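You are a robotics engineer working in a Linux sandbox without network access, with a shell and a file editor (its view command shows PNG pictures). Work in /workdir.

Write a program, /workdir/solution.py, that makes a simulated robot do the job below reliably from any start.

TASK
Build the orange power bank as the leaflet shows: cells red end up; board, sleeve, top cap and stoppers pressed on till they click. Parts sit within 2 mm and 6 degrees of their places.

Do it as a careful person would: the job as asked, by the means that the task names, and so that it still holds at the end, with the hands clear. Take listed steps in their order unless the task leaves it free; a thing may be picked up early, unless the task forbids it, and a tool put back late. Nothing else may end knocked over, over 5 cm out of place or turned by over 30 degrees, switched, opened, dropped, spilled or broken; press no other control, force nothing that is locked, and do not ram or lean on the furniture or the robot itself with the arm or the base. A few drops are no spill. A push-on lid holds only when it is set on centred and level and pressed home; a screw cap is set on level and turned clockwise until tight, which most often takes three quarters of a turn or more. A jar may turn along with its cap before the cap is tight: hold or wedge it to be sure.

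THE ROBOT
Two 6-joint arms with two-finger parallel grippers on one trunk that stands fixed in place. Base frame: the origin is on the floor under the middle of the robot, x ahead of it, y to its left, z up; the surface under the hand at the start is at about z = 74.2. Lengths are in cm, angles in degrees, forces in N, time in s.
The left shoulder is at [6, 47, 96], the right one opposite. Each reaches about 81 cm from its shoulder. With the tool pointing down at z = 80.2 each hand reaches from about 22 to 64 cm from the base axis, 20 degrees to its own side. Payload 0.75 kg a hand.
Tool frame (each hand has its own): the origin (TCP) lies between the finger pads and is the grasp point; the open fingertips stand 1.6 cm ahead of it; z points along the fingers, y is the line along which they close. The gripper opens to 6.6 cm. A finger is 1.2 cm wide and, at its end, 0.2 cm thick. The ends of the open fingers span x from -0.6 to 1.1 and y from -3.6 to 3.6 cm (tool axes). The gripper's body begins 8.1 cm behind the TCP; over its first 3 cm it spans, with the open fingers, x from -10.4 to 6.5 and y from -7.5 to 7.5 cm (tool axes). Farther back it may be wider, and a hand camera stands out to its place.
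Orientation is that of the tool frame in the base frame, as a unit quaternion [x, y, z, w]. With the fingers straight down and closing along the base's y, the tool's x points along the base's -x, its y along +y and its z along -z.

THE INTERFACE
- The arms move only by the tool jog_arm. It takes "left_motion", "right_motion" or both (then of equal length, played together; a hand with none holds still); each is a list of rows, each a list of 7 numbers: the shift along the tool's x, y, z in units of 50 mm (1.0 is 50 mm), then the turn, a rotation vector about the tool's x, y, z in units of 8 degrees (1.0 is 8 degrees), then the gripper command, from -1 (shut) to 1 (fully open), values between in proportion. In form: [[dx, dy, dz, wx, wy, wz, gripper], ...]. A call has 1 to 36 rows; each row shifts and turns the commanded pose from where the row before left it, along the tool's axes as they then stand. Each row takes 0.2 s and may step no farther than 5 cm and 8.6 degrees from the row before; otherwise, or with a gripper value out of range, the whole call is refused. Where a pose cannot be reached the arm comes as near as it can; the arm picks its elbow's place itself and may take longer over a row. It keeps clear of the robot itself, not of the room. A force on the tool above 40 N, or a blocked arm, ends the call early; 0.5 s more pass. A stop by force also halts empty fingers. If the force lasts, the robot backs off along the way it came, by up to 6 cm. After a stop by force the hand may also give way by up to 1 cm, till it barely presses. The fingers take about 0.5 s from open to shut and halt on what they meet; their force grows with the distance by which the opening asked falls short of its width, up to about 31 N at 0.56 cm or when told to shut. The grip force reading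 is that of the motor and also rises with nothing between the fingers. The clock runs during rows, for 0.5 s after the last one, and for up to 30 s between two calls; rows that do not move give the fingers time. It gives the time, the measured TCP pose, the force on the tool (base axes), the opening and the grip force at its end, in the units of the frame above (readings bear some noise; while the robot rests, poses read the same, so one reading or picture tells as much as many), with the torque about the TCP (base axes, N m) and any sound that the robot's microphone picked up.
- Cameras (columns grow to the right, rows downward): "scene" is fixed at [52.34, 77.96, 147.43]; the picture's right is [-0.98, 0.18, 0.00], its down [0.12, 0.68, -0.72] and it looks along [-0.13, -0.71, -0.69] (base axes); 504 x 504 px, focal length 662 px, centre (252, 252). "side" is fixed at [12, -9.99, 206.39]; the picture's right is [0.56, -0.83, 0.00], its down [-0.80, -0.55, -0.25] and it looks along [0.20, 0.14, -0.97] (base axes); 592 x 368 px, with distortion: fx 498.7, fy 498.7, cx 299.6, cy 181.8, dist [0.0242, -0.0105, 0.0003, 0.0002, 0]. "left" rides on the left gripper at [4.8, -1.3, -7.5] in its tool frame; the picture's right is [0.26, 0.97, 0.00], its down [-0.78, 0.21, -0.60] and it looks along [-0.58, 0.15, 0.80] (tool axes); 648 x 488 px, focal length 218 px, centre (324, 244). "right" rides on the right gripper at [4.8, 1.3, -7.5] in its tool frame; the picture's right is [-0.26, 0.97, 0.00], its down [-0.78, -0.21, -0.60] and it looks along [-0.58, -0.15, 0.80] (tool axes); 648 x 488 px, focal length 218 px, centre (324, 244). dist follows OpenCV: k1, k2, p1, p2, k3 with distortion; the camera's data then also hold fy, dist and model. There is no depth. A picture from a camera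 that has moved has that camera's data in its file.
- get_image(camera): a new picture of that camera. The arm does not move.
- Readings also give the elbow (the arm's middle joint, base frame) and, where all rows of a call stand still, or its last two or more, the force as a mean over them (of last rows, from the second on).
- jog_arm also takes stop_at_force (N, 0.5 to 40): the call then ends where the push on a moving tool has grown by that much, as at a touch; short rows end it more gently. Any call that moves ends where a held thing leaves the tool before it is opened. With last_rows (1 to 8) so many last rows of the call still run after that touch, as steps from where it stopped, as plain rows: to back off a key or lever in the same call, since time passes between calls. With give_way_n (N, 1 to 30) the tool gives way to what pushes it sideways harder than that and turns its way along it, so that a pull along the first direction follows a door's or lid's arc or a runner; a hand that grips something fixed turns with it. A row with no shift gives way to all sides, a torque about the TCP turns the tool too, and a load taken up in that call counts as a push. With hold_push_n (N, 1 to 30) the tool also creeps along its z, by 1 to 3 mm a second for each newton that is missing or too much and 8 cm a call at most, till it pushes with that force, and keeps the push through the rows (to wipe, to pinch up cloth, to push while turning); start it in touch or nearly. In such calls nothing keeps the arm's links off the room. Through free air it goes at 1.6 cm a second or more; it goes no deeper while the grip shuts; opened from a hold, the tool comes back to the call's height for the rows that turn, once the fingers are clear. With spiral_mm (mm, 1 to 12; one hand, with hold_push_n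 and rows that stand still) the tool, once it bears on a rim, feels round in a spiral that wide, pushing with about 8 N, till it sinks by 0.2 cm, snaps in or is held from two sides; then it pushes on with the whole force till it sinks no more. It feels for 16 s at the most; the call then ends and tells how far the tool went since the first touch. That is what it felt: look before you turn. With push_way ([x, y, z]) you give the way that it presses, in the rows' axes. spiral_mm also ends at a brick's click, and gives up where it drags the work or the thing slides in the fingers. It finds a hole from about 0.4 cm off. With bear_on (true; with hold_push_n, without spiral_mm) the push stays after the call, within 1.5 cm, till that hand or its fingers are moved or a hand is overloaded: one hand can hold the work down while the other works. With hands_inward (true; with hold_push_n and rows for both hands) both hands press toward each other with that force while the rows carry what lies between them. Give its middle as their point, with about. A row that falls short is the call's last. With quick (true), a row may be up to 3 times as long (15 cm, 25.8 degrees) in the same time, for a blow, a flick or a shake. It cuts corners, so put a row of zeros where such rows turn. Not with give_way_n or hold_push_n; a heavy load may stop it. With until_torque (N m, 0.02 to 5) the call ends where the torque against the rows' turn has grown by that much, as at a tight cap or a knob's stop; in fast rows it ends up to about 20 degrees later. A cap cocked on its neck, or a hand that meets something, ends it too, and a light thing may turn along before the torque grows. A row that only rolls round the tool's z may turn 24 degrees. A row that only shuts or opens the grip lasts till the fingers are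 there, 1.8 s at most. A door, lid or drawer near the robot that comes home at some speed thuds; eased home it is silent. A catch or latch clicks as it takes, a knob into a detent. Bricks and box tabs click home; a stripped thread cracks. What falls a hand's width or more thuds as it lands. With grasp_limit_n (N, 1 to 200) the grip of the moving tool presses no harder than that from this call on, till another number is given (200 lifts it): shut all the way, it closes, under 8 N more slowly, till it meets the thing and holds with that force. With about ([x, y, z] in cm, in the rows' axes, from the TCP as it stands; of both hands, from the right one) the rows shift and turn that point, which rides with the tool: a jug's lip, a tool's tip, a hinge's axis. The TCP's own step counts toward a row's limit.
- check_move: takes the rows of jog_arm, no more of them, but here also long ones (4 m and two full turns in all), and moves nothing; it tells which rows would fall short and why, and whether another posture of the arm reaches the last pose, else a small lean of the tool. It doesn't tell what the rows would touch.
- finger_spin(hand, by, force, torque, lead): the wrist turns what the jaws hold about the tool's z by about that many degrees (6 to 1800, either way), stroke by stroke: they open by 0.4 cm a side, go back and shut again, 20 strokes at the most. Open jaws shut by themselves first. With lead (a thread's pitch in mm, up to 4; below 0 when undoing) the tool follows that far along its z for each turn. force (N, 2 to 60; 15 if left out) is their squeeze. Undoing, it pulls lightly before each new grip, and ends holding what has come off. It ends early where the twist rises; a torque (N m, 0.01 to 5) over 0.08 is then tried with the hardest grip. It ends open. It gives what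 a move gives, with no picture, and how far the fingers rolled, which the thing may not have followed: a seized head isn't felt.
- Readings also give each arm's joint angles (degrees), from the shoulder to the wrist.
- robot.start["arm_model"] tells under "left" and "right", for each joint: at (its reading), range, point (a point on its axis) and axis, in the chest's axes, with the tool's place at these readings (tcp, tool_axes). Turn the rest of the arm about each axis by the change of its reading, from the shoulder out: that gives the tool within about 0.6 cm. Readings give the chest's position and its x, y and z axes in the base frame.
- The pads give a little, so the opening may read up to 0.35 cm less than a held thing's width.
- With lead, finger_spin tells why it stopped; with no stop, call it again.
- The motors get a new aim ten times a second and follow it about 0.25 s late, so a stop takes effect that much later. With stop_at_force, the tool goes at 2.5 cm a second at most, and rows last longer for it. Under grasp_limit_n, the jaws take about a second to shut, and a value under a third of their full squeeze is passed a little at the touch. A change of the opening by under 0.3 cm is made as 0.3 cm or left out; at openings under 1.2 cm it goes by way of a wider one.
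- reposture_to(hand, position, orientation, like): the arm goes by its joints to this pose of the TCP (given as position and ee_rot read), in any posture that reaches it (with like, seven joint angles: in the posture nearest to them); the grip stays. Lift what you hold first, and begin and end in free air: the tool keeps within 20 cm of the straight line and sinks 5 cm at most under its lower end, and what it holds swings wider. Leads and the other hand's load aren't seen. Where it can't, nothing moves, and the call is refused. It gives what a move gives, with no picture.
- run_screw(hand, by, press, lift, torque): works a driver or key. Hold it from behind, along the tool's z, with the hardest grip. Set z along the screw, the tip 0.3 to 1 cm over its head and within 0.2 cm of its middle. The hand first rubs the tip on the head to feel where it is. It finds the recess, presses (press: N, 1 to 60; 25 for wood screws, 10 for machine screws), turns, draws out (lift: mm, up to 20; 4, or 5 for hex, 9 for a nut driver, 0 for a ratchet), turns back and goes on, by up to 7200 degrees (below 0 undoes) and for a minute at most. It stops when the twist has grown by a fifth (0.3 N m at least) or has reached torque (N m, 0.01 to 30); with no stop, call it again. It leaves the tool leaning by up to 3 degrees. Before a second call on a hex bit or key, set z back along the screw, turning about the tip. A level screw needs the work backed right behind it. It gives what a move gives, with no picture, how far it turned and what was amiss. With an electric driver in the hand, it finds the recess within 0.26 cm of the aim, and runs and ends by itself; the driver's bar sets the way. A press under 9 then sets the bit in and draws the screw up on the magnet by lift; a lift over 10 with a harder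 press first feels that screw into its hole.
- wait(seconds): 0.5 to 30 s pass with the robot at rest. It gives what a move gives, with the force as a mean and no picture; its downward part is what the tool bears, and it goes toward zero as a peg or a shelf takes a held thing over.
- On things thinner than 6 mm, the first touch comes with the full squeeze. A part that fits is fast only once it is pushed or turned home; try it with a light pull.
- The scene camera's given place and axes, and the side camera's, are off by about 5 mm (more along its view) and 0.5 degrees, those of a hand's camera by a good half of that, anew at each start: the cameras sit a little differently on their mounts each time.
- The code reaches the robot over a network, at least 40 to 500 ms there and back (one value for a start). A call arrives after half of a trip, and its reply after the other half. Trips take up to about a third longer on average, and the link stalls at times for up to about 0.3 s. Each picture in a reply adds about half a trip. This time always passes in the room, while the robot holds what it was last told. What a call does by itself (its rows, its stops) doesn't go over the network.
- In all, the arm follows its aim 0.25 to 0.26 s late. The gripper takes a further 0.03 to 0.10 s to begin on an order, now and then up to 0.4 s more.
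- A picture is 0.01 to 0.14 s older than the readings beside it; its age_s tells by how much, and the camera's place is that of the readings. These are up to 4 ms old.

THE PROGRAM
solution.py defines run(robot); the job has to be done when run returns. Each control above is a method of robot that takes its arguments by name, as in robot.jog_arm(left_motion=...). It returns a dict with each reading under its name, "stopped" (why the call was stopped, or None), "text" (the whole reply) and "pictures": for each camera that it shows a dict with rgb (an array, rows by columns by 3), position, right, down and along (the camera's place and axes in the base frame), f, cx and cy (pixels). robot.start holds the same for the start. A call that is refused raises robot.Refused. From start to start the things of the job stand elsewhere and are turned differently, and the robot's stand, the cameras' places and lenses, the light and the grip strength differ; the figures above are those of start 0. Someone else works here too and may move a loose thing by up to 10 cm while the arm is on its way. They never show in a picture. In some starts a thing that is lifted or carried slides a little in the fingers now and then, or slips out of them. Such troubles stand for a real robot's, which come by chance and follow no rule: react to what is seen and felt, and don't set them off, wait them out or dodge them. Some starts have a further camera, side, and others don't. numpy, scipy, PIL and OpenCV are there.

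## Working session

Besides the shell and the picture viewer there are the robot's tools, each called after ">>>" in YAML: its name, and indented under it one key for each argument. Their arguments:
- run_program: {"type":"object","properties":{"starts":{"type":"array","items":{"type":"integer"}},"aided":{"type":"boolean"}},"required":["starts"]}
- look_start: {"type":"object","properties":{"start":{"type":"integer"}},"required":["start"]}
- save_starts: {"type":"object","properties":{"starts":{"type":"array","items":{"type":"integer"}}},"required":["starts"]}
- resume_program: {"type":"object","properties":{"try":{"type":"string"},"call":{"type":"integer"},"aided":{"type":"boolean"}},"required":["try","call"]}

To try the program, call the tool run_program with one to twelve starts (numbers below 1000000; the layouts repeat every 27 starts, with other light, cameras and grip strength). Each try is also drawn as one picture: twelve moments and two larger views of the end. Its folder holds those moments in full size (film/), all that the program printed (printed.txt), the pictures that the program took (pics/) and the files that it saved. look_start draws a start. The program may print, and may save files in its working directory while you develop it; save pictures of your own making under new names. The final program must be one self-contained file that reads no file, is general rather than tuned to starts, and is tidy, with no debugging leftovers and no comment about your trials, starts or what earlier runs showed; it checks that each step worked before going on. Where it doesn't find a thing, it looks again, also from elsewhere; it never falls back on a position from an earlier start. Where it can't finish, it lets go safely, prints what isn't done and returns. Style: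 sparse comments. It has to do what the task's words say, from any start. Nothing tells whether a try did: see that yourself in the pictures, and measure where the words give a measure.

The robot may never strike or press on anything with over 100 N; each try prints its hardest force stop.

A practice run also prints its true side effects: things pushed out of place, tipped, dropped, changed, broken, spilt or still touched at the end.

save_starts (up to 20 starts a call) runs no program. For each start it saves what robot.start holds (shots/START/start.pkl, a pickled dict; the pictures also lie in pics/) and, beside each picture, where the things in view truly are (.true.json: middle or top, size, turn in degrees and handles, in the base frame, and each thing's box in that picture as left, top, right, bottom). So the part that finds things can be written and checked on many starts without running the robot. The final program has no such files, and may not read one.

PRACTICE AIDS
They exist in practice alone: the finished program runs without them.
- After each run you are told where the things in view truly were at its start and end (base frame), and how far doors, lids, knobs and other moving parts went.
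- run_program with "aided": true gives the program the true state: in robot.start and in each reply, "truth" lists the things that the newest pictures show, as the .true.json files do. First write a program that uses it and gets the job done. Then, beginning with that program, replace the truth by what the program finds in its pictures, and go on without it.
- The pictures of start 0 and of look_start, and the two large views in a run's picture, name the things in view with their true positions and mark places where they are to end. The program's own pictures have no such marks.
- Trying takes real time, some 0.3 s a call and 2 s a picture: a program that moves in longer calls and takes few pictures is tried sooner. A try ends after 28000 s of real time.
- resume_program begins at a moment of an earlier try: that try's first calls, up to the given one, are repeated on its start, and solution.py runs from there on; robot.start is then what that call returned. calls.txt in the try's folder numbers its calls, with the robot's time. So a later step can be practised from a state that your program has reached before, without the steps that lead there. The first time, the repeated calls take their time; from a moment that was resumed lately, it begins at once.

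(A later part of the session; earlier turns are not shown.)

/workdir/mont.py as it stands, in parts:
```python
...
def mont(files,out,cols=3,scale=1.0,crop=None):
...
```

```bash
cd /workdir; ls -la . src dev runs v | head -120; cat src/a_geom.py src/b_kin.py
```

```text
.:
total 48
drwxr-xr-x 10 agent agent 4096 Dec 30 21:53 .
drwxr-xr-x 22 root  root  4096 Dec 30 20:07 ..
drwx------  3 agent agent 4096 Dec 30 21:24 .config
drwxr-xr-x  3 agent agent 4096 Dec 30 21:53 dev
-rw-r--r--  1 agent agent 2048 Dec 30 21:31 mont.py
drwxr-xr-x  2 agent agent 4096 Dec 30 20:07 pics
drwxr-xr-x 10 agent agent 4096 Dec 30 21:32 runs
drwxr-xr-x 29 agent agent 4096 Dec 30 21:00 shots
-rw-r--r--  1 agent agent  813 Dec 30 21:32 solution.py
drwxr-xr-x  2 agent agent 4096 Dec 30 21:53 src
drwxr-xr-x  3 agent agent 4096 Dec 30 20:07 start0
drwxr-xr-x  2 agent agent 4096 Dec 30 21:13 v

dev:
total 44
drwxr-xr-x  3 agent agent 4096 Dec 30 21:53 .
drwxr-xr-x 10 agent agent 4096 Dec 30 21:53 ..
drwxr-xr-x  2 agent agent 4096 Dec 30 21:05 __pycache__
-rw-r--r--  1 agent agent 1189 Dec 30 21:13 an1.py
-rw-r--r--  1 agent agent 2572 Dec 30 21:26 an2.py
-rw-r--r--  1 agent agent 2525 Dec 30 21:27 an3.py
-rw-r--r--  1 agent agent 2678 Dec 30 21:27 an4.py
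-rw-r--r--  1 agent agent 3136 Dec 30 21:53 cal1.py
-rw-r--r--  1 agent agent 3155 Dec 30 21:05 kin0.py
-rw-r--r--  1 agent agent 5900 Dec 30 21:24 sfm.py

runs:
total 40
drwxr-xr-x 10 agent agent 4096 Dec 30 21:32 .
drwxr-xr-x 10 agent agent 4096 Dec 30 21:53 ..
drwxr-xr-x  3 agent agent 4096 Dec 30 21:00 003_start2
drwxr-xr-x  4 agent agent 4096 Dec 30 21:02 004_start0
drwxr-xr-x  4 agent agent 4096 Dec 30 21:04 005_start0
drwxr-xr-x  4 agent agent 4096 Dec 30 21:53 006_start0
drwxr-xr-x  4 agent agent 4096 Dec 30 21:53 006_start8
drwxr-xr-x  4 agent agent 4096 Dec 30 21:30 007_start0
drwxr-xr-x  4 agent agent 4096 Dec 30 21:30 007_start8
drwxr-xr-x  4 agent agent 4096 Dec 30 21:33 008_start8

src:
total 20
drwxr-xr-x  2 agent agent 4096 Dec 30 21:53 .
drwxr-xr-x 10 agent agent 4096 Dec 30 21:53 ..
-rw-r--r--  1 agent agent 2741 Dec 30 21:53 a_geom.py
-rw-r--r--  1 agent agent 4635 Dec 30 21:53 b_kin.py

v:
total 10812
drwxr-xr-x  2 agent agent    4096 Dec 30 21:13 .
drwxr-xr-x 10 agent agent    4096 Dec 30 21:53 ..
-rw-r--r--  1 agent agent  521050 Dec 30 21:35 a.png
-rw-r--r--  1 agent agent 1833721 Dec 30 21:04 b.png
-rw-r--r--  1 agent agent  124686 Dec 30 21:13 m.png
-rw-r--r--  1 agent agent  409668 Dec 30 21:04 p0.png
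-rw-r--r--  1 agent agent  339207 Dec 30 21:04 p1.png
-rw-r--r--  1 agent agent  483651 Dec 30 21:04 p10.png
-rw-r--r--  1 agent agent  458201 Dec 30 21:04 p11.png
-rw-r--r--  1 agent agent  453622 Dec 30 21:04 p12.png
-rw-r--r--  1 agent agent  443670 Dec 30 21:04 p13.png
-rw-r--r--  1 agent agent  407810 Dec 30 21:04 p14.png
-rw-r--r--  1 agent agent  474874 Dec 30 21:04 p15.png
-rw-r--r--  1 agent agent  465197 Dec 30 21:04 p16.png
-rw-r--r--  1 agent agent  470703 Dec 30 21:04 p17.png
-rw-r--r--  1 agent agent  410525 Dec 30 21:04 p18.png
-rw-r--r--  1 agent agent  454198 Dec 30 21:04 p2.png
-rw-r--r--  1 agent agent  436893 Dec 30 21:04 p3.png
-rw-r--r--  1 agent agent  456275 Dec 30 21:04 p4.png
-rw-r--r--  1 agent agent  455293 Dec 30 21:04 p5.png
-rw-r--r--  1 agent agent  475558 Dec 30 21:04 p6.png
-rw-r--r--  1 agent agent  473749 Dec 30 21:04 p7.png
-rw-r--r--  1 agent agent  476499 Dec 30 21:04 p8.png
-rw-r--r--  1 agent agent  491729 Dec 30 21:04 p9.png
"""Builds the orange power bank with a soft, roughly calibrated two-arm robot.

Lengths are in cm, angles in radians unless a name says otherwise; poses are 4x4 matrices.
"""
import itertools

import cv2
import numpy as np
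from scipy.ndimage import gaussian_filter1d
from scipy.optimize import least_squares
from scipy.spatial.transform import Rotation

DEG = np.pi / 180
MAT_Z = 74.2


class Failed(Exception):
    """A step did not work."""


# ---------------------------------------------------------------- geometry

def turn(axis, angle):
    """Pose(s) that turn about the x, y or z axis (0, 1, 2)."""
    angle = np.asarray(angle, float)
    T = np.tile(np.eye(4), angle.shape + (1, 1))
    i, j = (axis + 1) % 3, (axis + 2) % 3
    T[..., i, i] = T[..., j, j] = np.cos(angle)
    T[..., j, i] = np.sin(angle)
    T[..., i, j] = -np.sin(angle)
    return T


def shift(x=0.0, y=0.0, z=0.0):
    v = np.stack(np.broadcast_arrays(x, y, z), -1)
    T = np.tile(np.eye(4), v.shape[:-1] + (1, 1))
    T[..., :3, 3] = v
    return T


def make_pose(position, rotation):
    T = shift(*np.moveaxis(np.asarray(position, float), -1, 0))
    T[..., :3, :3] = rotation
    return T


def twist(v):
    """Pose(s) from a shift and a rotation vector."""
    v = np.asarray(v, float)
    R = Rotation.from_rotvec(v[..., 3:].reshape(-1, 3)).as_matrix()
    return make_pose(v[..., :3], R.reshape(v.shape[:-1] + (3, 3)))


def untwist(T):
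    w = Rotation.from_matrix(T[..., :3, :3].reshape(-1, 3, 3)).as_rotvec()
    return np.concatenate([T[..., :3, 3], w.reshape(T.shape[:-2] + (3,))], -1)


def inv(T):
    R = np.swapaxes(T[..., :3, :3], -1, -2)
    return make_pose(-(R @ T[..., :3, 3:])[..., 0], R)


def apply(T, points):
    return np.asarray(points, float) @ np.swapaxes(T[..., :3, :3], -1, -2) + T[..., None, :3, 3]


def pos(T):
    return T[..., :3, 3]


def yaw_of(T):
    return np.arctan2(T[..., 1, 0], T[..., 0, 0])


def norm(v):
    return np.linalg.norm(v, axis=-1)


def unit(v):
    return v / np.maximum(norm(v), 1e-9)[..., None]


def placed(x, y, z, yaw=0.0):
    return shift(x, y, z) @ turn(2, yaw)


def raised(T, height):
    return shift(z=height) @ T


def gap(A, B):
    """Shift and rotation vector, in the base axes, that lead from pose A to pose B."""
    return untwist(make_pose(pos(B) - pos(A), B[..., :3, :3] @ np.swapaxes(A[..., :3, :3], -1, -2)))


def blend(A, B, t):
    d = np.multiply.outer(t, gap(A, B))
    return make_pose(pos(A) + d[..., :3], twist(d)[..., :3, :3] @ A[:3, :3])


def grid(*axes):
    return np.stack(np.meshgrid(*axes, indexing="ij"), -1).reshape(-1, len(axes))


def span(half, step):
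    return np.arange(-round(half / step), round(half / step) + 1) * step


DOWN = turn(1, np.pi)
from a_geom import *  #DEV


# ---------------------------------------------------------------- kinematics

JOINTS = [0, 1, 3, 4, 5, 6]


class Kinematics:
    """One arm: its nominal model, and the errors between its readings and its true place."""

    def __init__(self, start, side):
        model = start["arm_model"][side]
        points = np.array(model["point"])[JOINTS]
        axes = np.array(model["axis"])[JOINTS]
        at = np.array(model["at"])[JOINTS] * DEG
        self.limits = np.array(model["range"])[JOINTS] * DEG
        self.sense = np.sign(axes[0, 2])
        self.shoulder = points[1] + np.round(start["chest position"], 1)
        upper = points[2] - points[1]
        self.upper = norm(upper)
        self.crank = np.arctan2(np.cross(axes[1], [0, 0, 1]) @ upper, upper[2]) - at[1]
        self.fore = norm(points[4] - points[2])
        self.hand = norm(model["tcp"] - points[4])
        self.trim = np.eye(4)
        tool = Rotation.from_matrix(np.array(model["tool_axes"]).T).as_matrix()
        self.trim[:3, :3] = self.fk(at)[:3, :3].T @ tool
        s = self.sense
        axes = [[-0.2560 * s, -0.7757, -0.5768], [0.9667, -0.2054 * s, -0.1527 * s], [0, -0.5968, 0.8024]]
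        self.nominal_mount = make_pose([4.825, 1.285 * s, -7.428], Rotation.from_matrix(axes).as_matrix())
        self.set_errors(np.zeros(len(ERROR_SPREAD)))

    def frames(self, q):
        q = np.asarray(q, float)
        base = shift(*self.shoulder) @ turn(2, self.sense * q[..., 0])
        upper = base @ turn(1, q[..., 1] + self.crank)
        elbow = upper @ shift(z=self.upper) @ turn(1, q[..., 2] - self.crank)
        fore = elbow @ shift(z=self.fore) @ turn(2, self.sense * q[..., 3])
        wrist = fore @ turn(1, q[..., 4])
        tool = wrist @ turn(2, self.sense * q[..., 5]) @ shift(z=self.hand) @ self.trim
        return base, upper, elbow, fore, wrist, tool

    def fk(self, q):
        return self.frames(q)[-1]

    def jacobian(self, q):
        frames = self.frames(q)
        axes = np.stack([F[..., :3, k] * (self.sense if k == 2 else 1)
                         for F, k in zip(frames, (2, 1, 1, 2, 1, 2))], -2)
        levers = np.stack([pos(frames[-1]) - pos(F) for F in frames], -2)
        return np.swapaxes(np.concatenate([np.cross(axes, levers), axes], -1), -1, -2)

    def ik(self, T):
        """Joint angles with the elbow up; NaN where the pose is out of reach."""
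        T = T @ inv(self.trim)
        d = pos(T) - self.hand * T[..., :3, 2] - self.shoulder
        azimuth = np.arctan2(d[..., 1], d[..., 0])
        c = (norm(d) ** 2 - self.upper ** 2 - self.fore ** 2) / (2 * self.upper * self.fore)
        bend = np.where(np.abs(c) <= 1, np.arccos(np.clip(c, -1, 1)), np.nan)
        lean = (np.arctan2(norm(d[..., :2]), d[..., 2])
                - np.arctan2(self.fore * np.sin(bend), self.upper + self.fore * np.cos(bend)))
        M = np.swapaxes(turn(2, azimuth) @ turn(1, lean + bend), -1, -2) @ T
        return np.stack([self.sense * azimuth, lean - self.crank, bend + self.crank,
                         self.sense * np.arctan2(M[..., 1, 2], M[..., 0, 2]),
                         np.arccos(np.clip(M[..., 2, 2], -1, 1)),
                         self.sense * np.arctan2(M[..., 2, 1], -M[..., 2, 0])], -1)

    def gravity(self, q):
        """Rough torques (N m) of the arm's own weight on its joints."""
        _, upper, elbow, _, wrist, tool = self.frames(q)
        J = self.jacobian(q)
        masses = ((2, 8.0, (pos(upper) + pos(elbow)) / 2), (3, 7.0, (pos(elbow) + pos(wrist)) / 2),
                  (6, 8.0, pos(tool @ shift(-1.2, 0, -12))))
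        torque = np.zeros(np.shape(q))
        for joints, weight, centre in masses:
            lever = (centre - pos(tool))[..., None]
            rise = J[..., 2, :] + J[..., 3, :] * lever[..., 1, :] - J[..., 4, :] * lever[..., 0, :]
            torque[..., :joints] -= weight * rise[..., :joints] / 100
        return torque

    def set_errors(self, errors):
        self.errors = errors
        self.mount = twist(np.r_[errors[12:15], 0, 0, 0]) @ self.nominal_mount @ twist(np.r_[0, 0, 0, errors[15:18]])

    def slack(self, q):
        return self.errors[:6] + self.errors[6:12] * self.gravity(q)

    def true_pose(self, q):
        return self.fk(q + self.slack(q))

    def readings_for(self, T):
        q = self.ik(T)
        return q - self.slack(q)


# Joint offsets, joint give per N m, shift and turn of the camera on its mount.
ERROR_SPREAD = np.r_[np.array([0.5, 0.7, 0.7, 2.5, 2.5, 2.5, 0.01, 0.1, 0.15, 0.5, 0.5, 0.01]) * DEG,
                     0.2, 0.2, 0.2, np.array([0.3, 0.3, 0.3]) * DEG]
```

```bash
cd /workdir; cat mont.py; cat dev/kin0.py; cat dev/sfm.py; cat dev/cal1.py; cat solution.py
```

```text
import sys, cv2, numpy as np
def mont(files,out,cols=3,scale=1.0,crop=None):
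    ims=[]
    for f in files:
        im=cv2.imread(f) if isinstance(f,str) else f
        if im is None: continue
        if crop: im=im[crop[1]:crop[3],crop[0]:crop[2]]
        im=cv2.resize(im,None,fx=scale,fy=scale,interpolation=cv2.INTER_CUBIC if scale>1 else cv2.INTER_AREA)
        if isinstance(f,str): cv2.putText(im,'/'.join(f.split('/')[-3:]).replace('/pics',''),(3,12),0,0.4,(0,255,255),1)
        ims.append(im)
    h=max(i.shape[0] for i in ims); w=max(i.shape[1] for i in ims)
    rows=(len(ims)+cols-1)//cols
    M=np.zeros((rows*h,cols*w,3),np.uint8)
    for k,i in enumerate(ims):
        M[(k//cols)*h:(k//cols)*h+i.shape[0],(k%cols)*w:(k%cols)*w+i.shape[1]]=i
    cv2.imwrite(out,M)
def crops(items,out,cols=3,size=600):
    ims=[]
    for f,cx,cy,r in items:
        im=cv2.imread(f) if isinstance(f,str) else f
        M=np.array([[size/(2*r),0,size/2-(cx)*size/(2*r)],[0,size/(2*r),size/2-(cy)*size/(2*r)]])
        ims.append(cv2.warpAffine(im,M,(size,size),flags=cv2.INTER_CUBIC))
    mont(ims,out,cols)
def plot(series,w=600,h=300,title='',pts=True):
    im=np.full((h,w,3),255,np.uint8)
    X=np.concatenate([np.asarray(s[0],float) for s in series]);Y=np.concatenate([np.asarray(s[1],float) for s in series])
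    x0,x1,y0,y1=X.min(),X.max()+1e-9,Y.min(),Y.max()+1e-9
    f=lambda x,y:(int(45+(x-x0)/(x1-x0)*(w-55)),int(h-20-(y-y0)/(y1-y0)*(h-40)))
    for t in np.linspace(0,1,5):
        y=y0+t*(y1-y0);cv2.line(im,f(x0,y),f(x1,y),(225,225,225));cv2.putText(im,'%.2f'%y,(0,f(x0,y)[1]+4),0,.38,(0,0,0))
        x=x0+t*(x1-x0);cv2.putText(im,'%.2f'%x,(f(x,y0)[0]-25,h-4),0,.38,(0,0,0))
    cols=[(200,0,0),(0,0,220),(0,150,0),(0,140,255),(150,0,150),(120,120,0)]
    for k,(x,y) in enumerate(series):
        P=[f(a,b) for a,b in zip(x,y)]
        cv2.polylines(im,[np.array(P)],False,cols[k%6],1,cv2.LINE_AA)
        if pts:
            for p in P: cv2.circle(im,p,2,cols[k%6],-1)
    cv2.putText(im,title,(60,12),0,.45,(0,0,0))
    return im
import numpy as np, pickle, time
from scipy.spatial.transform import Rotation as Rot
def rv2R(v): return Rot.from_rotvec(v).as_matrix()
def R2rv(R): return Rot.from_matrix(R).as_rotvec()
def Rz(d): return rv2R([0,0,np.radians(d)])
def Ry(d): return rv2R([0,np.radians(d),0])
def Rx(d): return rv2R([np.radians(d),0,0])
D=np.diag([-1.,1,-1])
def pose(r,h): return np.array(r[h+'_position']),Rot.from_quat(r[h+'_ee_rot']).as_matrix()
def rows_to(p0,R0,p1,R1,g,step=3.0,ang=7.0):
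    rv=R2rv(R0.T@R1)
    n=int(max(1,np.ceil(np.linalg.norm(p1-p0)/step),np.ceil(np.degrees(np.linalg.norm(rv))/ang)))
    rows=[];R=R0
    for i in range(n):
        rows.append([*(R.T@(p1-p0)/n/5),*(np.degrees(rv)/n/8),g])
        R=R@rv2R(rv/n)
    return [[float(x) for x in r] for r in rows]
class H:
    def __init__(s,robot,h):
        s.robot=robot;s.h=h;s.p,s.R=pose(robot.start,h);s.g=1.0;s.log=[];s.r=robot.start
    def go(s,p,R=None,g=None,step=3.0,hold=0,**kw):
        p=np.array(p,float);R=s.R if R is None else R
        if g is not None:s.g=g
        rows=rows_to(s.p,s.R,p,R,s.g,step)+[[0,0,0,0,0,0,s.g]]*hold
        for i in range(0,len(rows),36):
            s.r=s.robot.jog_arm(**{s.h+'_motion':rows[i:i+36]},**kw)
        s.p,s.R=p,R
        q,Q=pose(s.r,s.h)
        print(s.h,'cmd',np.round(p,2),'err',np.round(q-p,2),np.round(np.degrees(R2rv(Q@R.T)),2),s.r[s.h+'_force'],s.r[s.h+'_joint angles'],s.r[s.h+'_opening'],s.r['stopped'],flush=True)
        return s.r
    def snap(s,cam=None,tag=''):
        r=s.robot.get_image(camera=cam or s.h)
        s.log.append(dict(tag=tag,cam=cam or s.h,pic=r['pictures'][cam or s.h],truth=r.get('truth'),read={k:v for k,v in s.r.items() if k not in('pictures','truth','text')},cmd=(s.p,s.R)))
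        return r
    def save(s,name='log.pkl'): pickle.dump(s.log,open(name,'wb'))
class Arm:
    def __init__(s,start,h):
        m=start['arm_model'][h]
        idx=[0,1,3,4,5,6]
        s.at=np.radians(np.array(m['at'])[idx]);s.lim=np.radians(np.array(m['range'])[idx])
        c=np.array(start['chest position']);
        s.pt=np.array(m['point'])[idx]+c;s.ax=np.array(m['axis'])[idx];s.ax/=np.linalg.norm(s.ax,axis=1)[:,None]
        s.p0=np.array(m['tcp'])+c
        U,_,V=np.linalg.svd(np.array(m['tool_axes']).T);s.R0=U@V
    def fk(s,q,jac=False):
        R=np.eye(3);t=np.zeros(3);A=[];P=[]
        for i in range(6):
            A.append(R@s.ax[i]);P.append(R@s.pt[i]+t)
            Ri=rv2R(s.ax[i]*(q[i]-s.at[i]))
            t=t+R@(s.pt[i]-Ri@s.pt[i]);R=R@Ri
        p=R@s.p0+t;R=R@s.R0
        if jac:
            A=np.array(A);P=np.array(P)
            return p,R,np.vstack([np.cross(A,p-P).T,A.T]),A,P
        return p,R
    def ik(s,p,R,q0,it=30):
        q=np.array(q0,float)
        W=np.array([1,1,1,20,20,20.])
        for _ in range(it):
            a,B,J,_,_=s.fk(q,True)
            e=np.r_[p-a,R2rv(R@B.T)]*W
            if np.linalg.norm(e)<1e-4:break
            J=J*W[:,None]
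            d=np.linalg.solve(J.T@J+0.05*np.eye(6),J.T@e)
            q+=d*min(1,0.4/np.abs(d).max())
        return q,np.linalg.norm(e)
def jq(r,h): return np.radians(np.array(r[h+'_joint angles'])[[0,1,3,4,5,6]])
import os; os.environ['OPENBLAS_NUM_THREADS']='1'
import sys; sys.path.insert(0,'/workdir/dev'); sys.path.insert(0,'/workdir')
from kin0 import *
import cv2, scipy.sparse as sp, scipy.sparse.linalg as spl
from mont import *
F=218.4
def camof(pic): 
    U,_,V=np.linalg.svd(np.array([pic['right'],pic['down'],pic['along']]).T); return np.array(pic['position'],float),U@V
K=np.array([[F,0,323.5],[0,F,243.5],[0,0,1]])
POLY=[np.array([[0,175],[110,192],[256,174],[258,200],[170,370],[140,420],[100,430],[60,488],[0,488]]),np.array([[394,209],[382,235],[420,440],[460,460],[470,488],[648,488],[648,290],[560,275],[500,270]])]
MASK=np.full((488,648),255,np.uint8)
for P in POLY: cv2.fillPoly(MASK,[P],0)
MASK=cv2.erode(MASK,np.ones((5,5)),borderValue=0)
def rectH(p,C,z,s,x0,y0):
    # ortho pixel (u,v)-> x=x0+u*s, y=y0-v*s
    A=np.array([[s,0,x0-p[0]],[0,-s,y0-p[1]],[0,0,z-p[2]]])
    return K@C.T@A
def feats(pic,mask=MASK):
    p,C=camof(pic);g=cv2.cvtColor(pic['rgb'],cv2.COLOR_RGB2GRAY)
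    h=p[2]-75;s=h/260;n=900
    x0,y0=p[0]-n/2*s,p[1]+n/2*s
    Hm=rectH(p,C,75,s,x0,y0)
    o=cv2.warpPerspective(g,Hm,(n,n),flags=cv2.INTER_LINEAR|cv2.WARP_INVERSE_MAP,borderMode=cv2.BORDER_REPLICATE)
    m=cv2.warpPerspective(mask,Hm,(n,n),flags=cv2.INTER_NEAREST|cv2.WARP_INVERSE_MAP)
    u,v=np.meshgrid(np.arange(n),np.arange(n));m[(Hm[2,0]*u+Hm[2,1]*v+Hm[2,2])<1]=0
    m=cv2.erode(m,np.ones((7,7)))
    sift=cv2.SIFT_create(1500,contrastThreshold=0.012,enable_precise_upscale=True)
    kp=sift.detect(o,m)
    seen=set();k2=[]
    for k in kp:
        key=(round(k.pt[0],1),round(k.pt[1],1))
        if key in seen or k.size>20: continue
        seen.add(key);k.angle=0;k2.append(k)
    kp,d=sift.compute(o,k2)
    if not len(kp): return np.zeros((0,2)),np.zeros((0,2)),np.zeros((0,128),np.float32),np.zeros(0)
    uv=np.array([k.pt for k in kp]);w=np.c_[uv,np.ones(len(uv))]@Hm.T
    d=np.sqrt(d/d.sum(1,keepdims=True))
    return w[:,:2]/w[:,2:],np.c_[x0+uv[:,0]*s,y0-uv[:,1]*s],d,np.array([k.size for k in kp])*s
def match(fa,fb,ca,cb):
    if len(fa[0])<8 or len(fb[0])<8: return []
    S=fa[2]@fb[2].T
    Dm=np.linalg.norm(fa[1][:,None]-fb[1][None],axis=2)
    S[Dm>9]=0
    S[np.abs(np.log(fa[3][:,None]/fb[3][None]))>0.4]=0
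    j=S.argmax(1);i=np.arange(len(j));b=S[i,j];S2=S.copy();S2[i,j]=0
    ok=(S.argmax(0)[j]==i)&(b>0.88)&((1-b)<0.64*(1-S2.max(1)))
    i,j=i[ok],j[ok]
    if len(i)<10: return []
    E,inl=cv2.findEssentialMat(fa[0][i],fb[0][j],K,cv2.RANSAC,0.99,1.0,200)
    if E is None: return []
    inl=inl.ravel()>0
    return list(zip(i[inl],j[inl])) if inl.sum()>=10 else []
def tracks(pics):
    fs=[feats(p) for p in pics];cams=[camof(p) for p in pics]
    par={}
    def find(a):
        while par.setdefault(a,a)!=a: par[a]=par[par[a]];a=par[a]
        return a
    mem={}
    PP=np.array([c[0]+c[1][:,2]*8 for c in cams]);DD=np.linalg.norm(PP[:,None]-PP[None],axis=2)
    prs=sorted({(min(a,b),max(a,b)) for a in range(len(pics)) for b in np.argsort(DD[a])[1:28]},key=lambda t:DD[t])
    for a,b in prs:
        for i,j in match(fs[a],fs[b],cams[a],cams[b]):
            x,y=find((a,i)),find((b,j))
            if x==y: continue
            mx,my=mem.get(x,{a}),mem.get(y,{b})
            if mx&my: continue
            par[y]=x;mem[x]=mx|my
    T={}
    for k in list(par): T.setdefault(find(k),[]).append(k)
    T=[t for t in T.values() if len(t)>=3]
    ci=np.array([a for t in T for a,i in t]);pi=np.array([n for n,t in enumerate(T) for _ in t]);uv=np.array([fs[a][0][i] for t in T for a,i in t])
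    X=np.array([[*np.mean([fs[a][1][i] for a,i in t],0),75] for t in T])
    return ci,pi,uv,X
def skew(v):
    S=np.zeros(v.shape[:-1]+(3,3));S[...,0,1]=-v[...,2];S[...,0,2]=v[...,1];S[...,1,0]=v[...,2];S[...,1,2]=-v[...,0];S[...,2,0]=-v[...,1];S[...,2,1]=v[...,0];return S
def ba(P0,C0,ci,pi,uv,X,it=40):
    P=P0.copy();C=C0.copy();X=X.copy();n=len(P);m=len(X)
    for k in range(it):
        d=X[pi]-P[ci];x=np.einsum('nji,nj->ni',C[ci],d);x[:,2]=np.maximum(x[:,2],1)
        r=F*x[:,:2]/x[:,2:]+[323.5,243.5]-uv
        Jp=np.zeros((len(r),2,3));Jp[:,0,0]=Jp[:,1,1]=F/x[:,2];Jp[:,:,2]=-F*x[:,:2]/x[:,2:]**2
        JX=Jp@C[ci].transpose(0,2,1);JC=np.concatenate([-JX,JX@skew(d)],2)
        c=max(0.5,20*0.75**k);e=np.linalg.norm(r,axis=1);w=1/np.sqrt(1+(e/c)**2)
        rows=np.arange(2*len(r)).reshape(-1,2,1)
        J=sp.coo_matrix((np.r_[(JC*w[:,None,None]).ravel(),(JX*w[:,None,None]).ravel()],(np.r_[np.broadcast_to(rows,JC.shape).ravel(),np.broadcast_to(rows,JX.shape).ravel()],np.r_[np.broadcast_to(ci[:,None,None]*6+np.arange(6),JC.shape).ravel(),np.broadcast_to(6*n+pi[:,None,None]*3+np.arange(3),JX.shape).ravel()])),shape=(2*len(r),6*n+3*m)).tocsr()
        pw=np.r_[np.tile([0.3,0.3,0.3,5,5,5],n),np.tile([0,0,0.02],m)]**2
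        pr=np.r_[np.c_[P-P0,Rot.from_matrix(C@C0.transpose(0,2,1)).as_rotvec()].ravel(),(X-[0,0,75]).ravel()]
        Hh=J.T@J+sp.diags(pw+1e-3);g=J.T@(r*w[:,None]).ravel()+pw*pr
        Hh=Hh.tocsr();U=Hh[:6*n,:6*n].toarray();W=Hh[:6*n,6*n:];V=Hh[6*n:,6*n:].tobsr((3,3));Vi=sp.bsr_matrix((np.linalg.inv(V.data),V.indices,V.indptr)).tocsr()
        WV=W@Vi;a=-np.linalg.solve(U-(WV@W.T).toarray(),g[:6*n]-WV@g[6*n:]);dx=np.r_[a,-Vi@(g[6*n:]+W.T@a)]
        dc=dx[:6*n].reshape(n,6);P+=dc[:,:3];C=Rot.from_rotvec(dc[:,3:]).as_matrix()@C;X+=np.clip(dx[6*n:].reshape(m,3),-3,3)
    return P,C,X,e
if __name__=='__main__':
    run=sys.argv[1];h=sys.argv[2] if len(sys.argv)>2 else 'left'
    L=[l for l in pickle.load(open(f'runs/{run}/log.pkl','rb')) if l['cam']==h]
    t=time.time();ci,pi,uv,X=tracks([l['pic'] for l in L]);print(time.time()-t,len(X),len(ci),np.bincount(ci))
    cams=[camof(l['pic']) for l in L]
    P,C,X,e=ba(np.array([c[0] for c in cams]),np.array([c[1] for c in cams]),ci,pi,uv,X)
    print(time.time()-t,np.percentile(e,[25,50,75,90]))
    pickle.dump((P,C,X,ci,pi,uv,e),open(f'runs/{run}/ba_{h}.pkl','wb'))
import os; os.environ['OPENBLAS_NUM_THREADS']='1'
import sys; sys.path[:0]=['/workdir/src','/workdir/dev','/workdir']
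from b_kin import *
import pickle,time, scipy.sparse as sp
np.set_printoptions(precision=3,suppress=True,linewidth=170)
F=218.4
def campose(pic): return make_pose(pic['position'],Rotation.from_matrix(np.array([pic['right'],pic['down'],pic['along']]).T).as_matrix())
def readpose(r,h): return make_pose(r[h+'_position'],Rotation.from_quat(r[h+'_ee_rot']).as_matrix())
def load(run,h='left'):
    L=[l for l in pickle.load(open(f'runs/{run}/log.pkl','rb')) if l['cam']==h];st=pickle.load(open(f'runs/{run}/start.pkl','rb'))
    K=Kinematics(st,h)
    T=np.array([campose(l['pic'])@inv(K.nominal_mount) for l in L]);T2=np.array([readpose(l['read'],h) for l in L])
    g=gap(T,T2);T[:,:3,3]+=g[:,:3].mean(0)
    return L,K,K.ik(T),g
def kba(K,Q,ci,pi,uv,X,spread=ERROR_SPREAD,extra=0,it=25,c0=323.5):
    n=len(spread);x=np.zeros(n);X=X.copy();m=len(X)
    def cams(x):
        K.set_errors(x[:18]);T=K.true_pose(Q)
        if n>18:
            G=K.gravity(Q);T=K.fk(Q+K.slack(Q)+x[21:27]*np.tanh(G/0.03))
            return shift(*x[18:21])@T@K.mount
        return T@K.mount
    for k in range(it):
        C=cams(x);D=np.stack([gap(C,cams(x+np.eye(n)[i]*1e-5))/1e-5 for i in range(n)],-1)
        d=X[pi]-pos(C)[ci];R=C[ci,:3,:3];y=np.einsum('nji,nj->ni',R,d);y[:,2]=np.maximum(y[:,2],1)
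        r=F*y[:,:2]/y[:,2:]+[c0,c0-80]-uv
        Jp=np.zeros((len(r),2,3));Jp[:,0,0]=Jp[:,1,1]=F/y[:,2];Jp[:,:,2]=-F*y[:,:2]/y[:,2:]**2
        JX=Jp@R.transpose(0,2,1);JC=np.concatenate([-JX,np.cross(JX,d[:,None])],2)@D[ci]
        c=max(0.4,20*0.7**k);e=norm(r);w=1/(1+(e/c)**2)/c**2/4
        V=np.zeros((m,3,3));W=np.zeros((m,3,n));gx=np.zeros((m,3))
        np.add.at(V,pi,w[:,None,None]*JX.transpose(0,2,1)@JX);np.add.at(W,pi,w[:,None,None]*JX.transpose(0,2,1)@JC);np.add.at(gx,pi,w[:,None]*np.einsum('nij,ni->nj',JX,r))
        Vi=np.linalg.inv(V+np.eye(3)*1e-3)
        H=np.einsum('n,nij,nik->jk',w,JC,JC,optimize=True)-np.einsum('nij,nik->jk',W,Vi@W,optimize=True)+np.diag(spread**-2)
        g=np.einsum('n,nij,ni->j',w,JC,r)-np.einsum('nij,ni->j',Vi@W,gx)+x/spread**2
        dx=-np.linalg.solve(H,g);x+=dx;X-=np.clip(np.einsum('nij,nj->ni',Vi,gx+W@dx),-3,3)
    return x,X,e,np.sqrt(np.diag(np.linalg.inv(H))),cams(x)
if __name__=='__main__':
  for run in sys.argv[1:]:
    L,K,Q,g=load(run);print(run,g.mean(0),g.std(0))
    P,C,X,ci,pi,uv,e=pickle.load(open(f'runs/{run}/ba_left.pkl','rb'))
    for name,spread in (('base',ERROR_SPREAD),('more',np.r_[ERROR_SPREAD,.01,.01,.01,np.array([.01,.01,.01,.3,.3,.3])*DEG])):
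        x,X2,e,sd,C=kba(K,Q,ci,pi,uv,X,spread)
        print(name,np.percentile(e,[25,50,75]),'\n off',x[:6]/DEG,sd[:6]/DEG,'\n flex',x[6:12]/DEG,sd[6:12]/DEG,'\n mount',x[12:15],x[15:18]/DEG,sd[12:15],sd[15:18]/DEG,x[21:]/DEG)
        good=np.bincount(pi,e<0.6)>=6;Xg=X2[good];m=(Xg[:,0]>25)&(Xg[:,0]<58)&(Xg[:,1]>-30)&(Xg[:,1]<42)&(Xg[:,2]<78)&(Xg[:,2]>73);print(np.histogram(Xg[m,2],np.arange(73.5,77,.1))[0])
        if name=='base': pickle.dump((x,X2,good,C),open(f'runs/{run}/kba.pkl','wb'))
import sys; sys.path.insert(0,'/workdir/dev')
from kin0 import *
def run(robot):
    L=H(robot,'left');Rr=H(robot,'right')
    A=Arm(robot.start,'left')
    import builtins,kin0;kin0.print=lambda *a,**k:None
    Rr.go([20,-25,108],D)
    L.go([40,18,88],D,hold=3)
    q0,_=A.ik(L.p,L.R,jq(L.r,'left'))
    log=[]
    def cmd(dq,hold=0,n=1):
        p,R=A.fk(q0+np.radians(dq))
        r=L.go(p,R,hold=hold,step=np.linalg.norm(p-L.p)/(n-0.5)+1e-9);log.append((q0+np.radians(dq),r))
    one=np.ones(6)
    for rep in range(2):
        cmd(-3*one);cmd(-1*one)
        for k in range(40): cmd((-1+0.05*k)*one)
    cmd(-3*one);cmd(-1*one)
    for k in range(14): cmd((-1+0.3*k)*one,n=12)
    for k in range(12):
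        cmd(-3*one);cmd(0*one,n=1 if k<6 else 15)
    pickle.dump((log,robot.start),open('log.pkl','wb'))
```

```bash
cd /workdir; ls runs/005_start0 runs/005_start0/pics | head -80; cat shots/0/pics/*left*.true.json | head -c 3000; ls shots/0 shots/0/pics
```

```text
runs/005_start0:
calls.txt
film
film.png
log.pkl
pics
printed.txt
solution.py

runs/005_start0/pics:
000_left.json
000_left.png
000_right.json
000_right.png
000_scene.json
000_scene.png
000_side.json
000_side.png
002_scene.json
002_scene.png
003_side.json
003_side.png
008_left.json
008_left.png
013_left.json
013_left.png
018_left.json
018_left.png
023_left.json
023_left.png
028_left.json
028_left.png
033_left.json
033_left.png
039_left.json
039_left.png
044_left.json
044_left.png
049_left.json
049_left.png
053_left.json
053_left.png
056_left.json
056_left.png
058_left.json
058_left.png
059_scene.json
059_scene.png
061_left.json
061_left.png
063_left.json
063_left.png
066_left.json
066_left.png
067_scene.json
067_scene.png
{"time_s": 0.0, "things": [{"name": "cell carrier", "centre": [31.9, -4.6, 75.4], "size": [7.4, 5.2, 2.4], "yaw": 33.0, "tilt": 0, "foot_top_z": [74.2, 76.6], "box": [94, 0, 177, 67]}, {"name": "lithium cell", "centre": [55.4, 36.9, 77.4], "size": [1.8, 1.8, 6.5], "yaw": 174.0, "tilt": 0, "foot_top_z": [74.2, 80.7], "box": [368, 241, 383, 267]}, {"name": "lithium cell", "centre": [55.4, 26.2, 77.4], "size": [1.8, 1.8, 6.5], "yaw": 161.0, "tilt": 0, "foot_top_z": [74.2, 80.7], "box": [320, 229, 330, 255]}, {"name": "lithium cell", "centre": [55.2, 20.1, 77.4], "size": [1.8, 1.8, 6.5], "yaw": 93.0, "tilt": 0, "foot_top_z": [74.2, 80.7], "box": [288, 221, 301, 247]}, {"name": "lithium cell", "centre": [46.3, 39.5, 77.4], "size": [1.8, 1.8, 6.5], "yaw": 140.0, "tilt": 0, "foot_top_z": [74.2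, 80.7], "box": [399, 207, 420, 227]}, {"name": "lithium cell", "centre": [30.8, 27.9, 77.4], "size": [1.8, 1.8, 6.5], "yaw": 52.0, "tilt": 0, "foot_top_z": [74.2, 80.7], "box": [377, 92, 402, 112]}, {"name": "lithium cell", "centre": [42.0, 20.9, 77.4], "size": [1.8, 1.8, 6.5], "yaw": -39.0, "tilt": 0, "foot_top_z": [74.2, 80.7], "box": [310, 157, 323, 181]}, {"name": "contact frame", "centre": [50.4, -1.7, 74.8], "size": [6.9, 4.7, 1.2], "yaw": -148.0, "tilt": 0, "foot_top_z": [74.2, 75.4], "box": [153, 149, 201, 185]}, {"name": "charger board", "centre": [28.3, 10.7, 75.5], "size": [5.6, 3.0, 1.6], "yaw": -25.0, "tilt": 10, "foot_top_z": [74.2, 76.8], "box": [245, 0, 289, 63]}, {"name": "case sleeve", "centre": [54.3, 9.3, 76.8], "size": [7.4, 5.2, 8.7], "yaw": 95.0, "tilt": 90, "foot_top_z": [74.2, 79.4], "box": [232, 188, 262, 244]}, {"name": "top cap", "centre": [42.5, 9.8, 74.7], "size": [7.4, 5.2, 1.0], "yaw": 162.0, "tilt": 0, "foot_top_z": [74.2, 75.2], "box": [226, 116, 274, 174]}, {"name": "dust stopper", "centre": [41.7, -3.8, 74.8], "size": [1.0, 1.8, 1.2], "yaw": 25.0, "tilt": 0, "foot_top_z": [74.2, 75.4], "box": [148, 109, 164, 119]}, {"name": "dust stopper", "centre": [56.0, 16.1, 74.8], "size": [1.0, 1.8, 1.2], "yaw": -92.0, "tilt": 0, "foot_top_z": [74.2, 75.4], "box": [272, 220, 279, 230]}, {"name": "upper cover", "centre": [28.5, -14.0, 74.7], "size": [4.8, 4.5, 0.6], "yaw": -90.0, "tilt": 0, "foot_top_z": [74.4, 75.0]}, {"name": "back shell", "centre": [45.5, -14.5, 75.1], "size": [7.2, 15.6, 1.9], "yaw": -90.0, "tilt": 0, "foot_top_z": [74.2, 76.1], "box": [33, 45, 125, 174]}, {"name": "flex cable", "centre": [40.0, -24.0, 74.8], "size": [1.4, 10.1, 0.6], "yaw": -90.0, "tilt": 0, "foot_top_z": [74.5, 75.1], "box": [0, 69, 16, 96]}]}shots/0:
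pics
start.pkl

shots/0/pics:
000_left.json
000_left.png
000_left.true.json
000_right.json
000_right.png
000_right.true.json
000_scene.json
000_scene.png
000_scene.true.json
000_side.json
000_side.png
000_side.true.json
```

View /workdir/v/b.png

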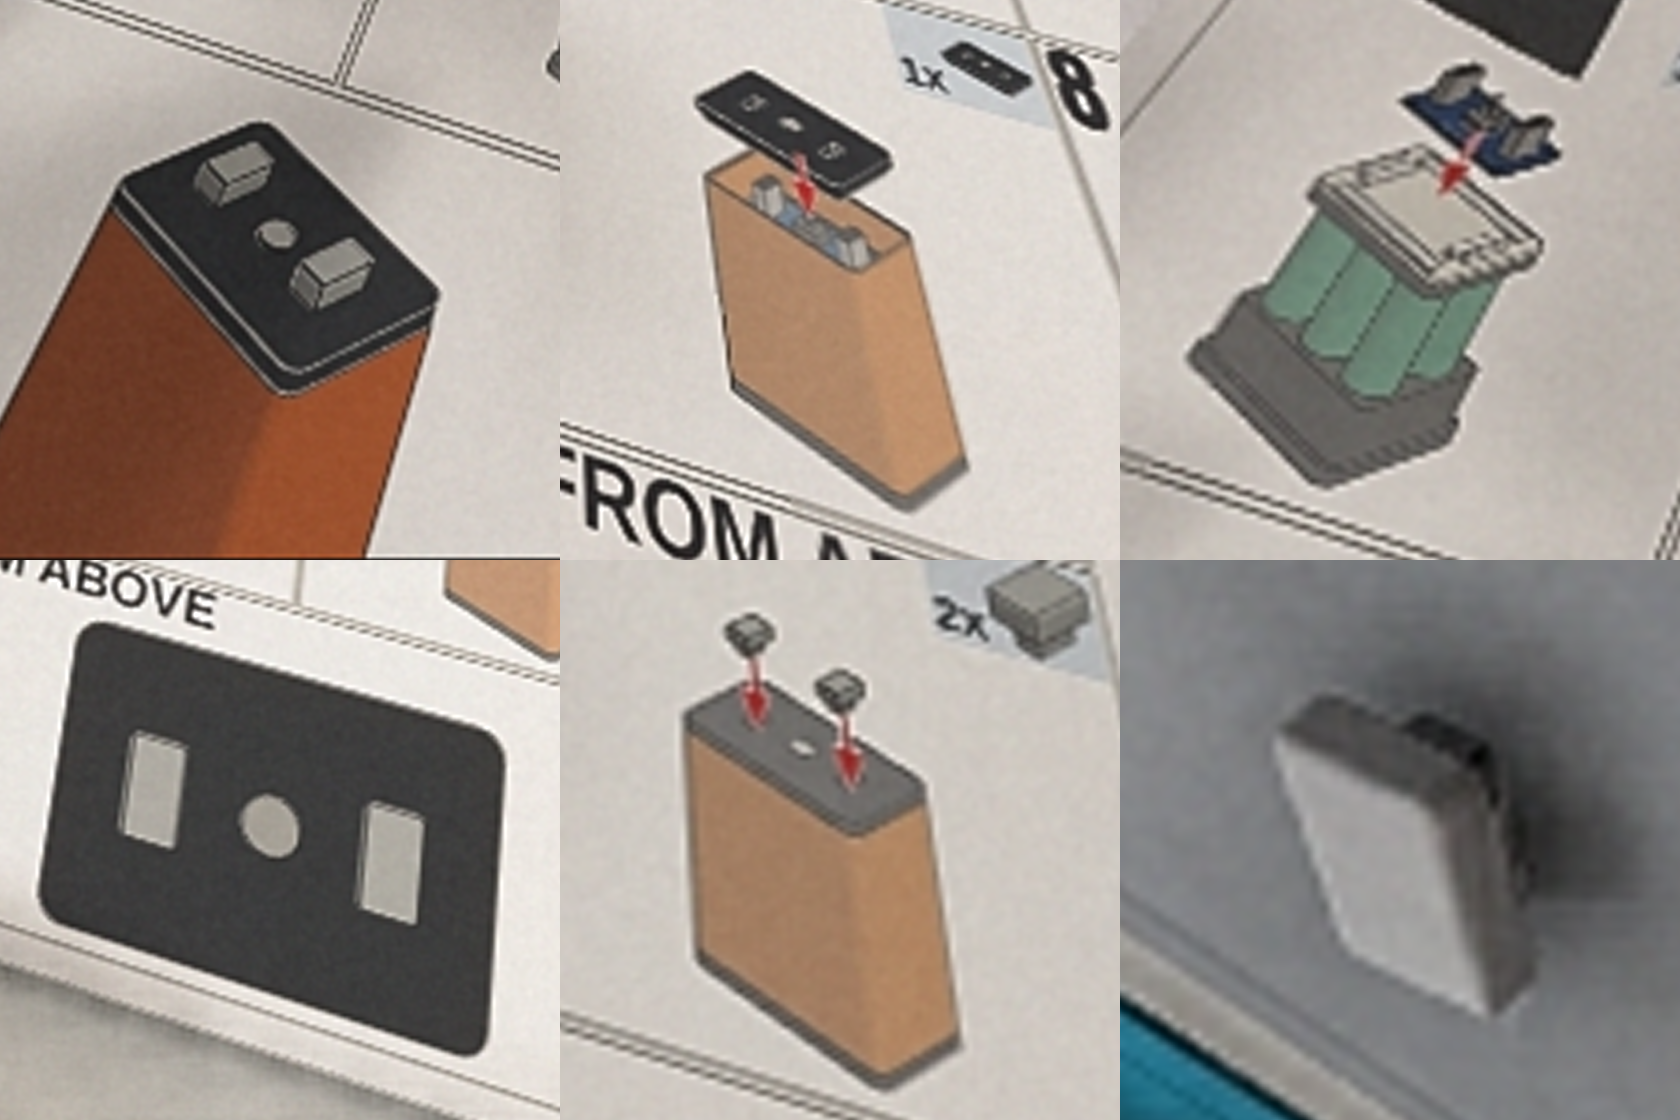

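```bash
cd /workdir; python3 -c "
from mont import *
mont(['v/p%d.png'%i for i in range(2,11)],'v/a.png',3,1.0)
mont(['v/p%d.png'%i for i in (0,11,12,13,14,15,16,17,18)],'v/c.png',3,1.0)
"; cat runs/005_start0/solution.py
```

```text
import sys; sys.path.insert(0,'/workdir/dev')
from kin0 import *
def run(robot):
    L=H(robot,'left');Rr=H(robot,'right')
    Rr.go([25,-25,105],D)
    L.snap('scene');L.snap('side')
    # close-ups: (x,y,z)
    for tag,p,yaw in [('cap',[43,9.8,80],0),('cap',[43,9.8,78],-18),('board',[29,10.7,80],-25),('board',[28.3,10.7,79],-115),('carrier',[32,-4,81],-57),('carrier',[32,-4,80],33)]:
        R=Rz(yaw)@D
        L.go([*L.p[:2],90]);L.go([*p[:2],90],R);L.go(p,R);L.snap(tag=tag)
    L.go([*L.p[:2],92])
    R=Rz(-50)@Ry(-25)@D
    for tag,p in [('stopper',[41.7,-3.8,79]),('frame',[50.4,-1.7,80]),('sleeve',[50,10,84])]:
        L.go([*L.p[:2],88]);L.go([*p[:2],88],R);L.go(p,R);L.snap(tag=tag)
    L.go([*L.p[:2],92])
    L.go([42,22,86],D);L.snap(tag='cell')
    L.go([42,22,86],D,g=0,hold=4);L.snap(tag='cell')
    L.go([42,22,86],D,g=-1,hold=4);L.snap(tag='cell')
    L.snap('scene')
    L.go([58,20,92],Rz(5)@Ry(-35)@D,g=1);L.snap(tag='leaflet')
    L.go([60,14,92],Rz(5)@Ry(-55)@D,g=1);L.snap(tag='leaflet')
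    L.go([62,22,92],Rz(5)@Ry(-65)@D,g=1);L.snap(tag='leaflet')
    L.snap('scene')
    L.save()
```

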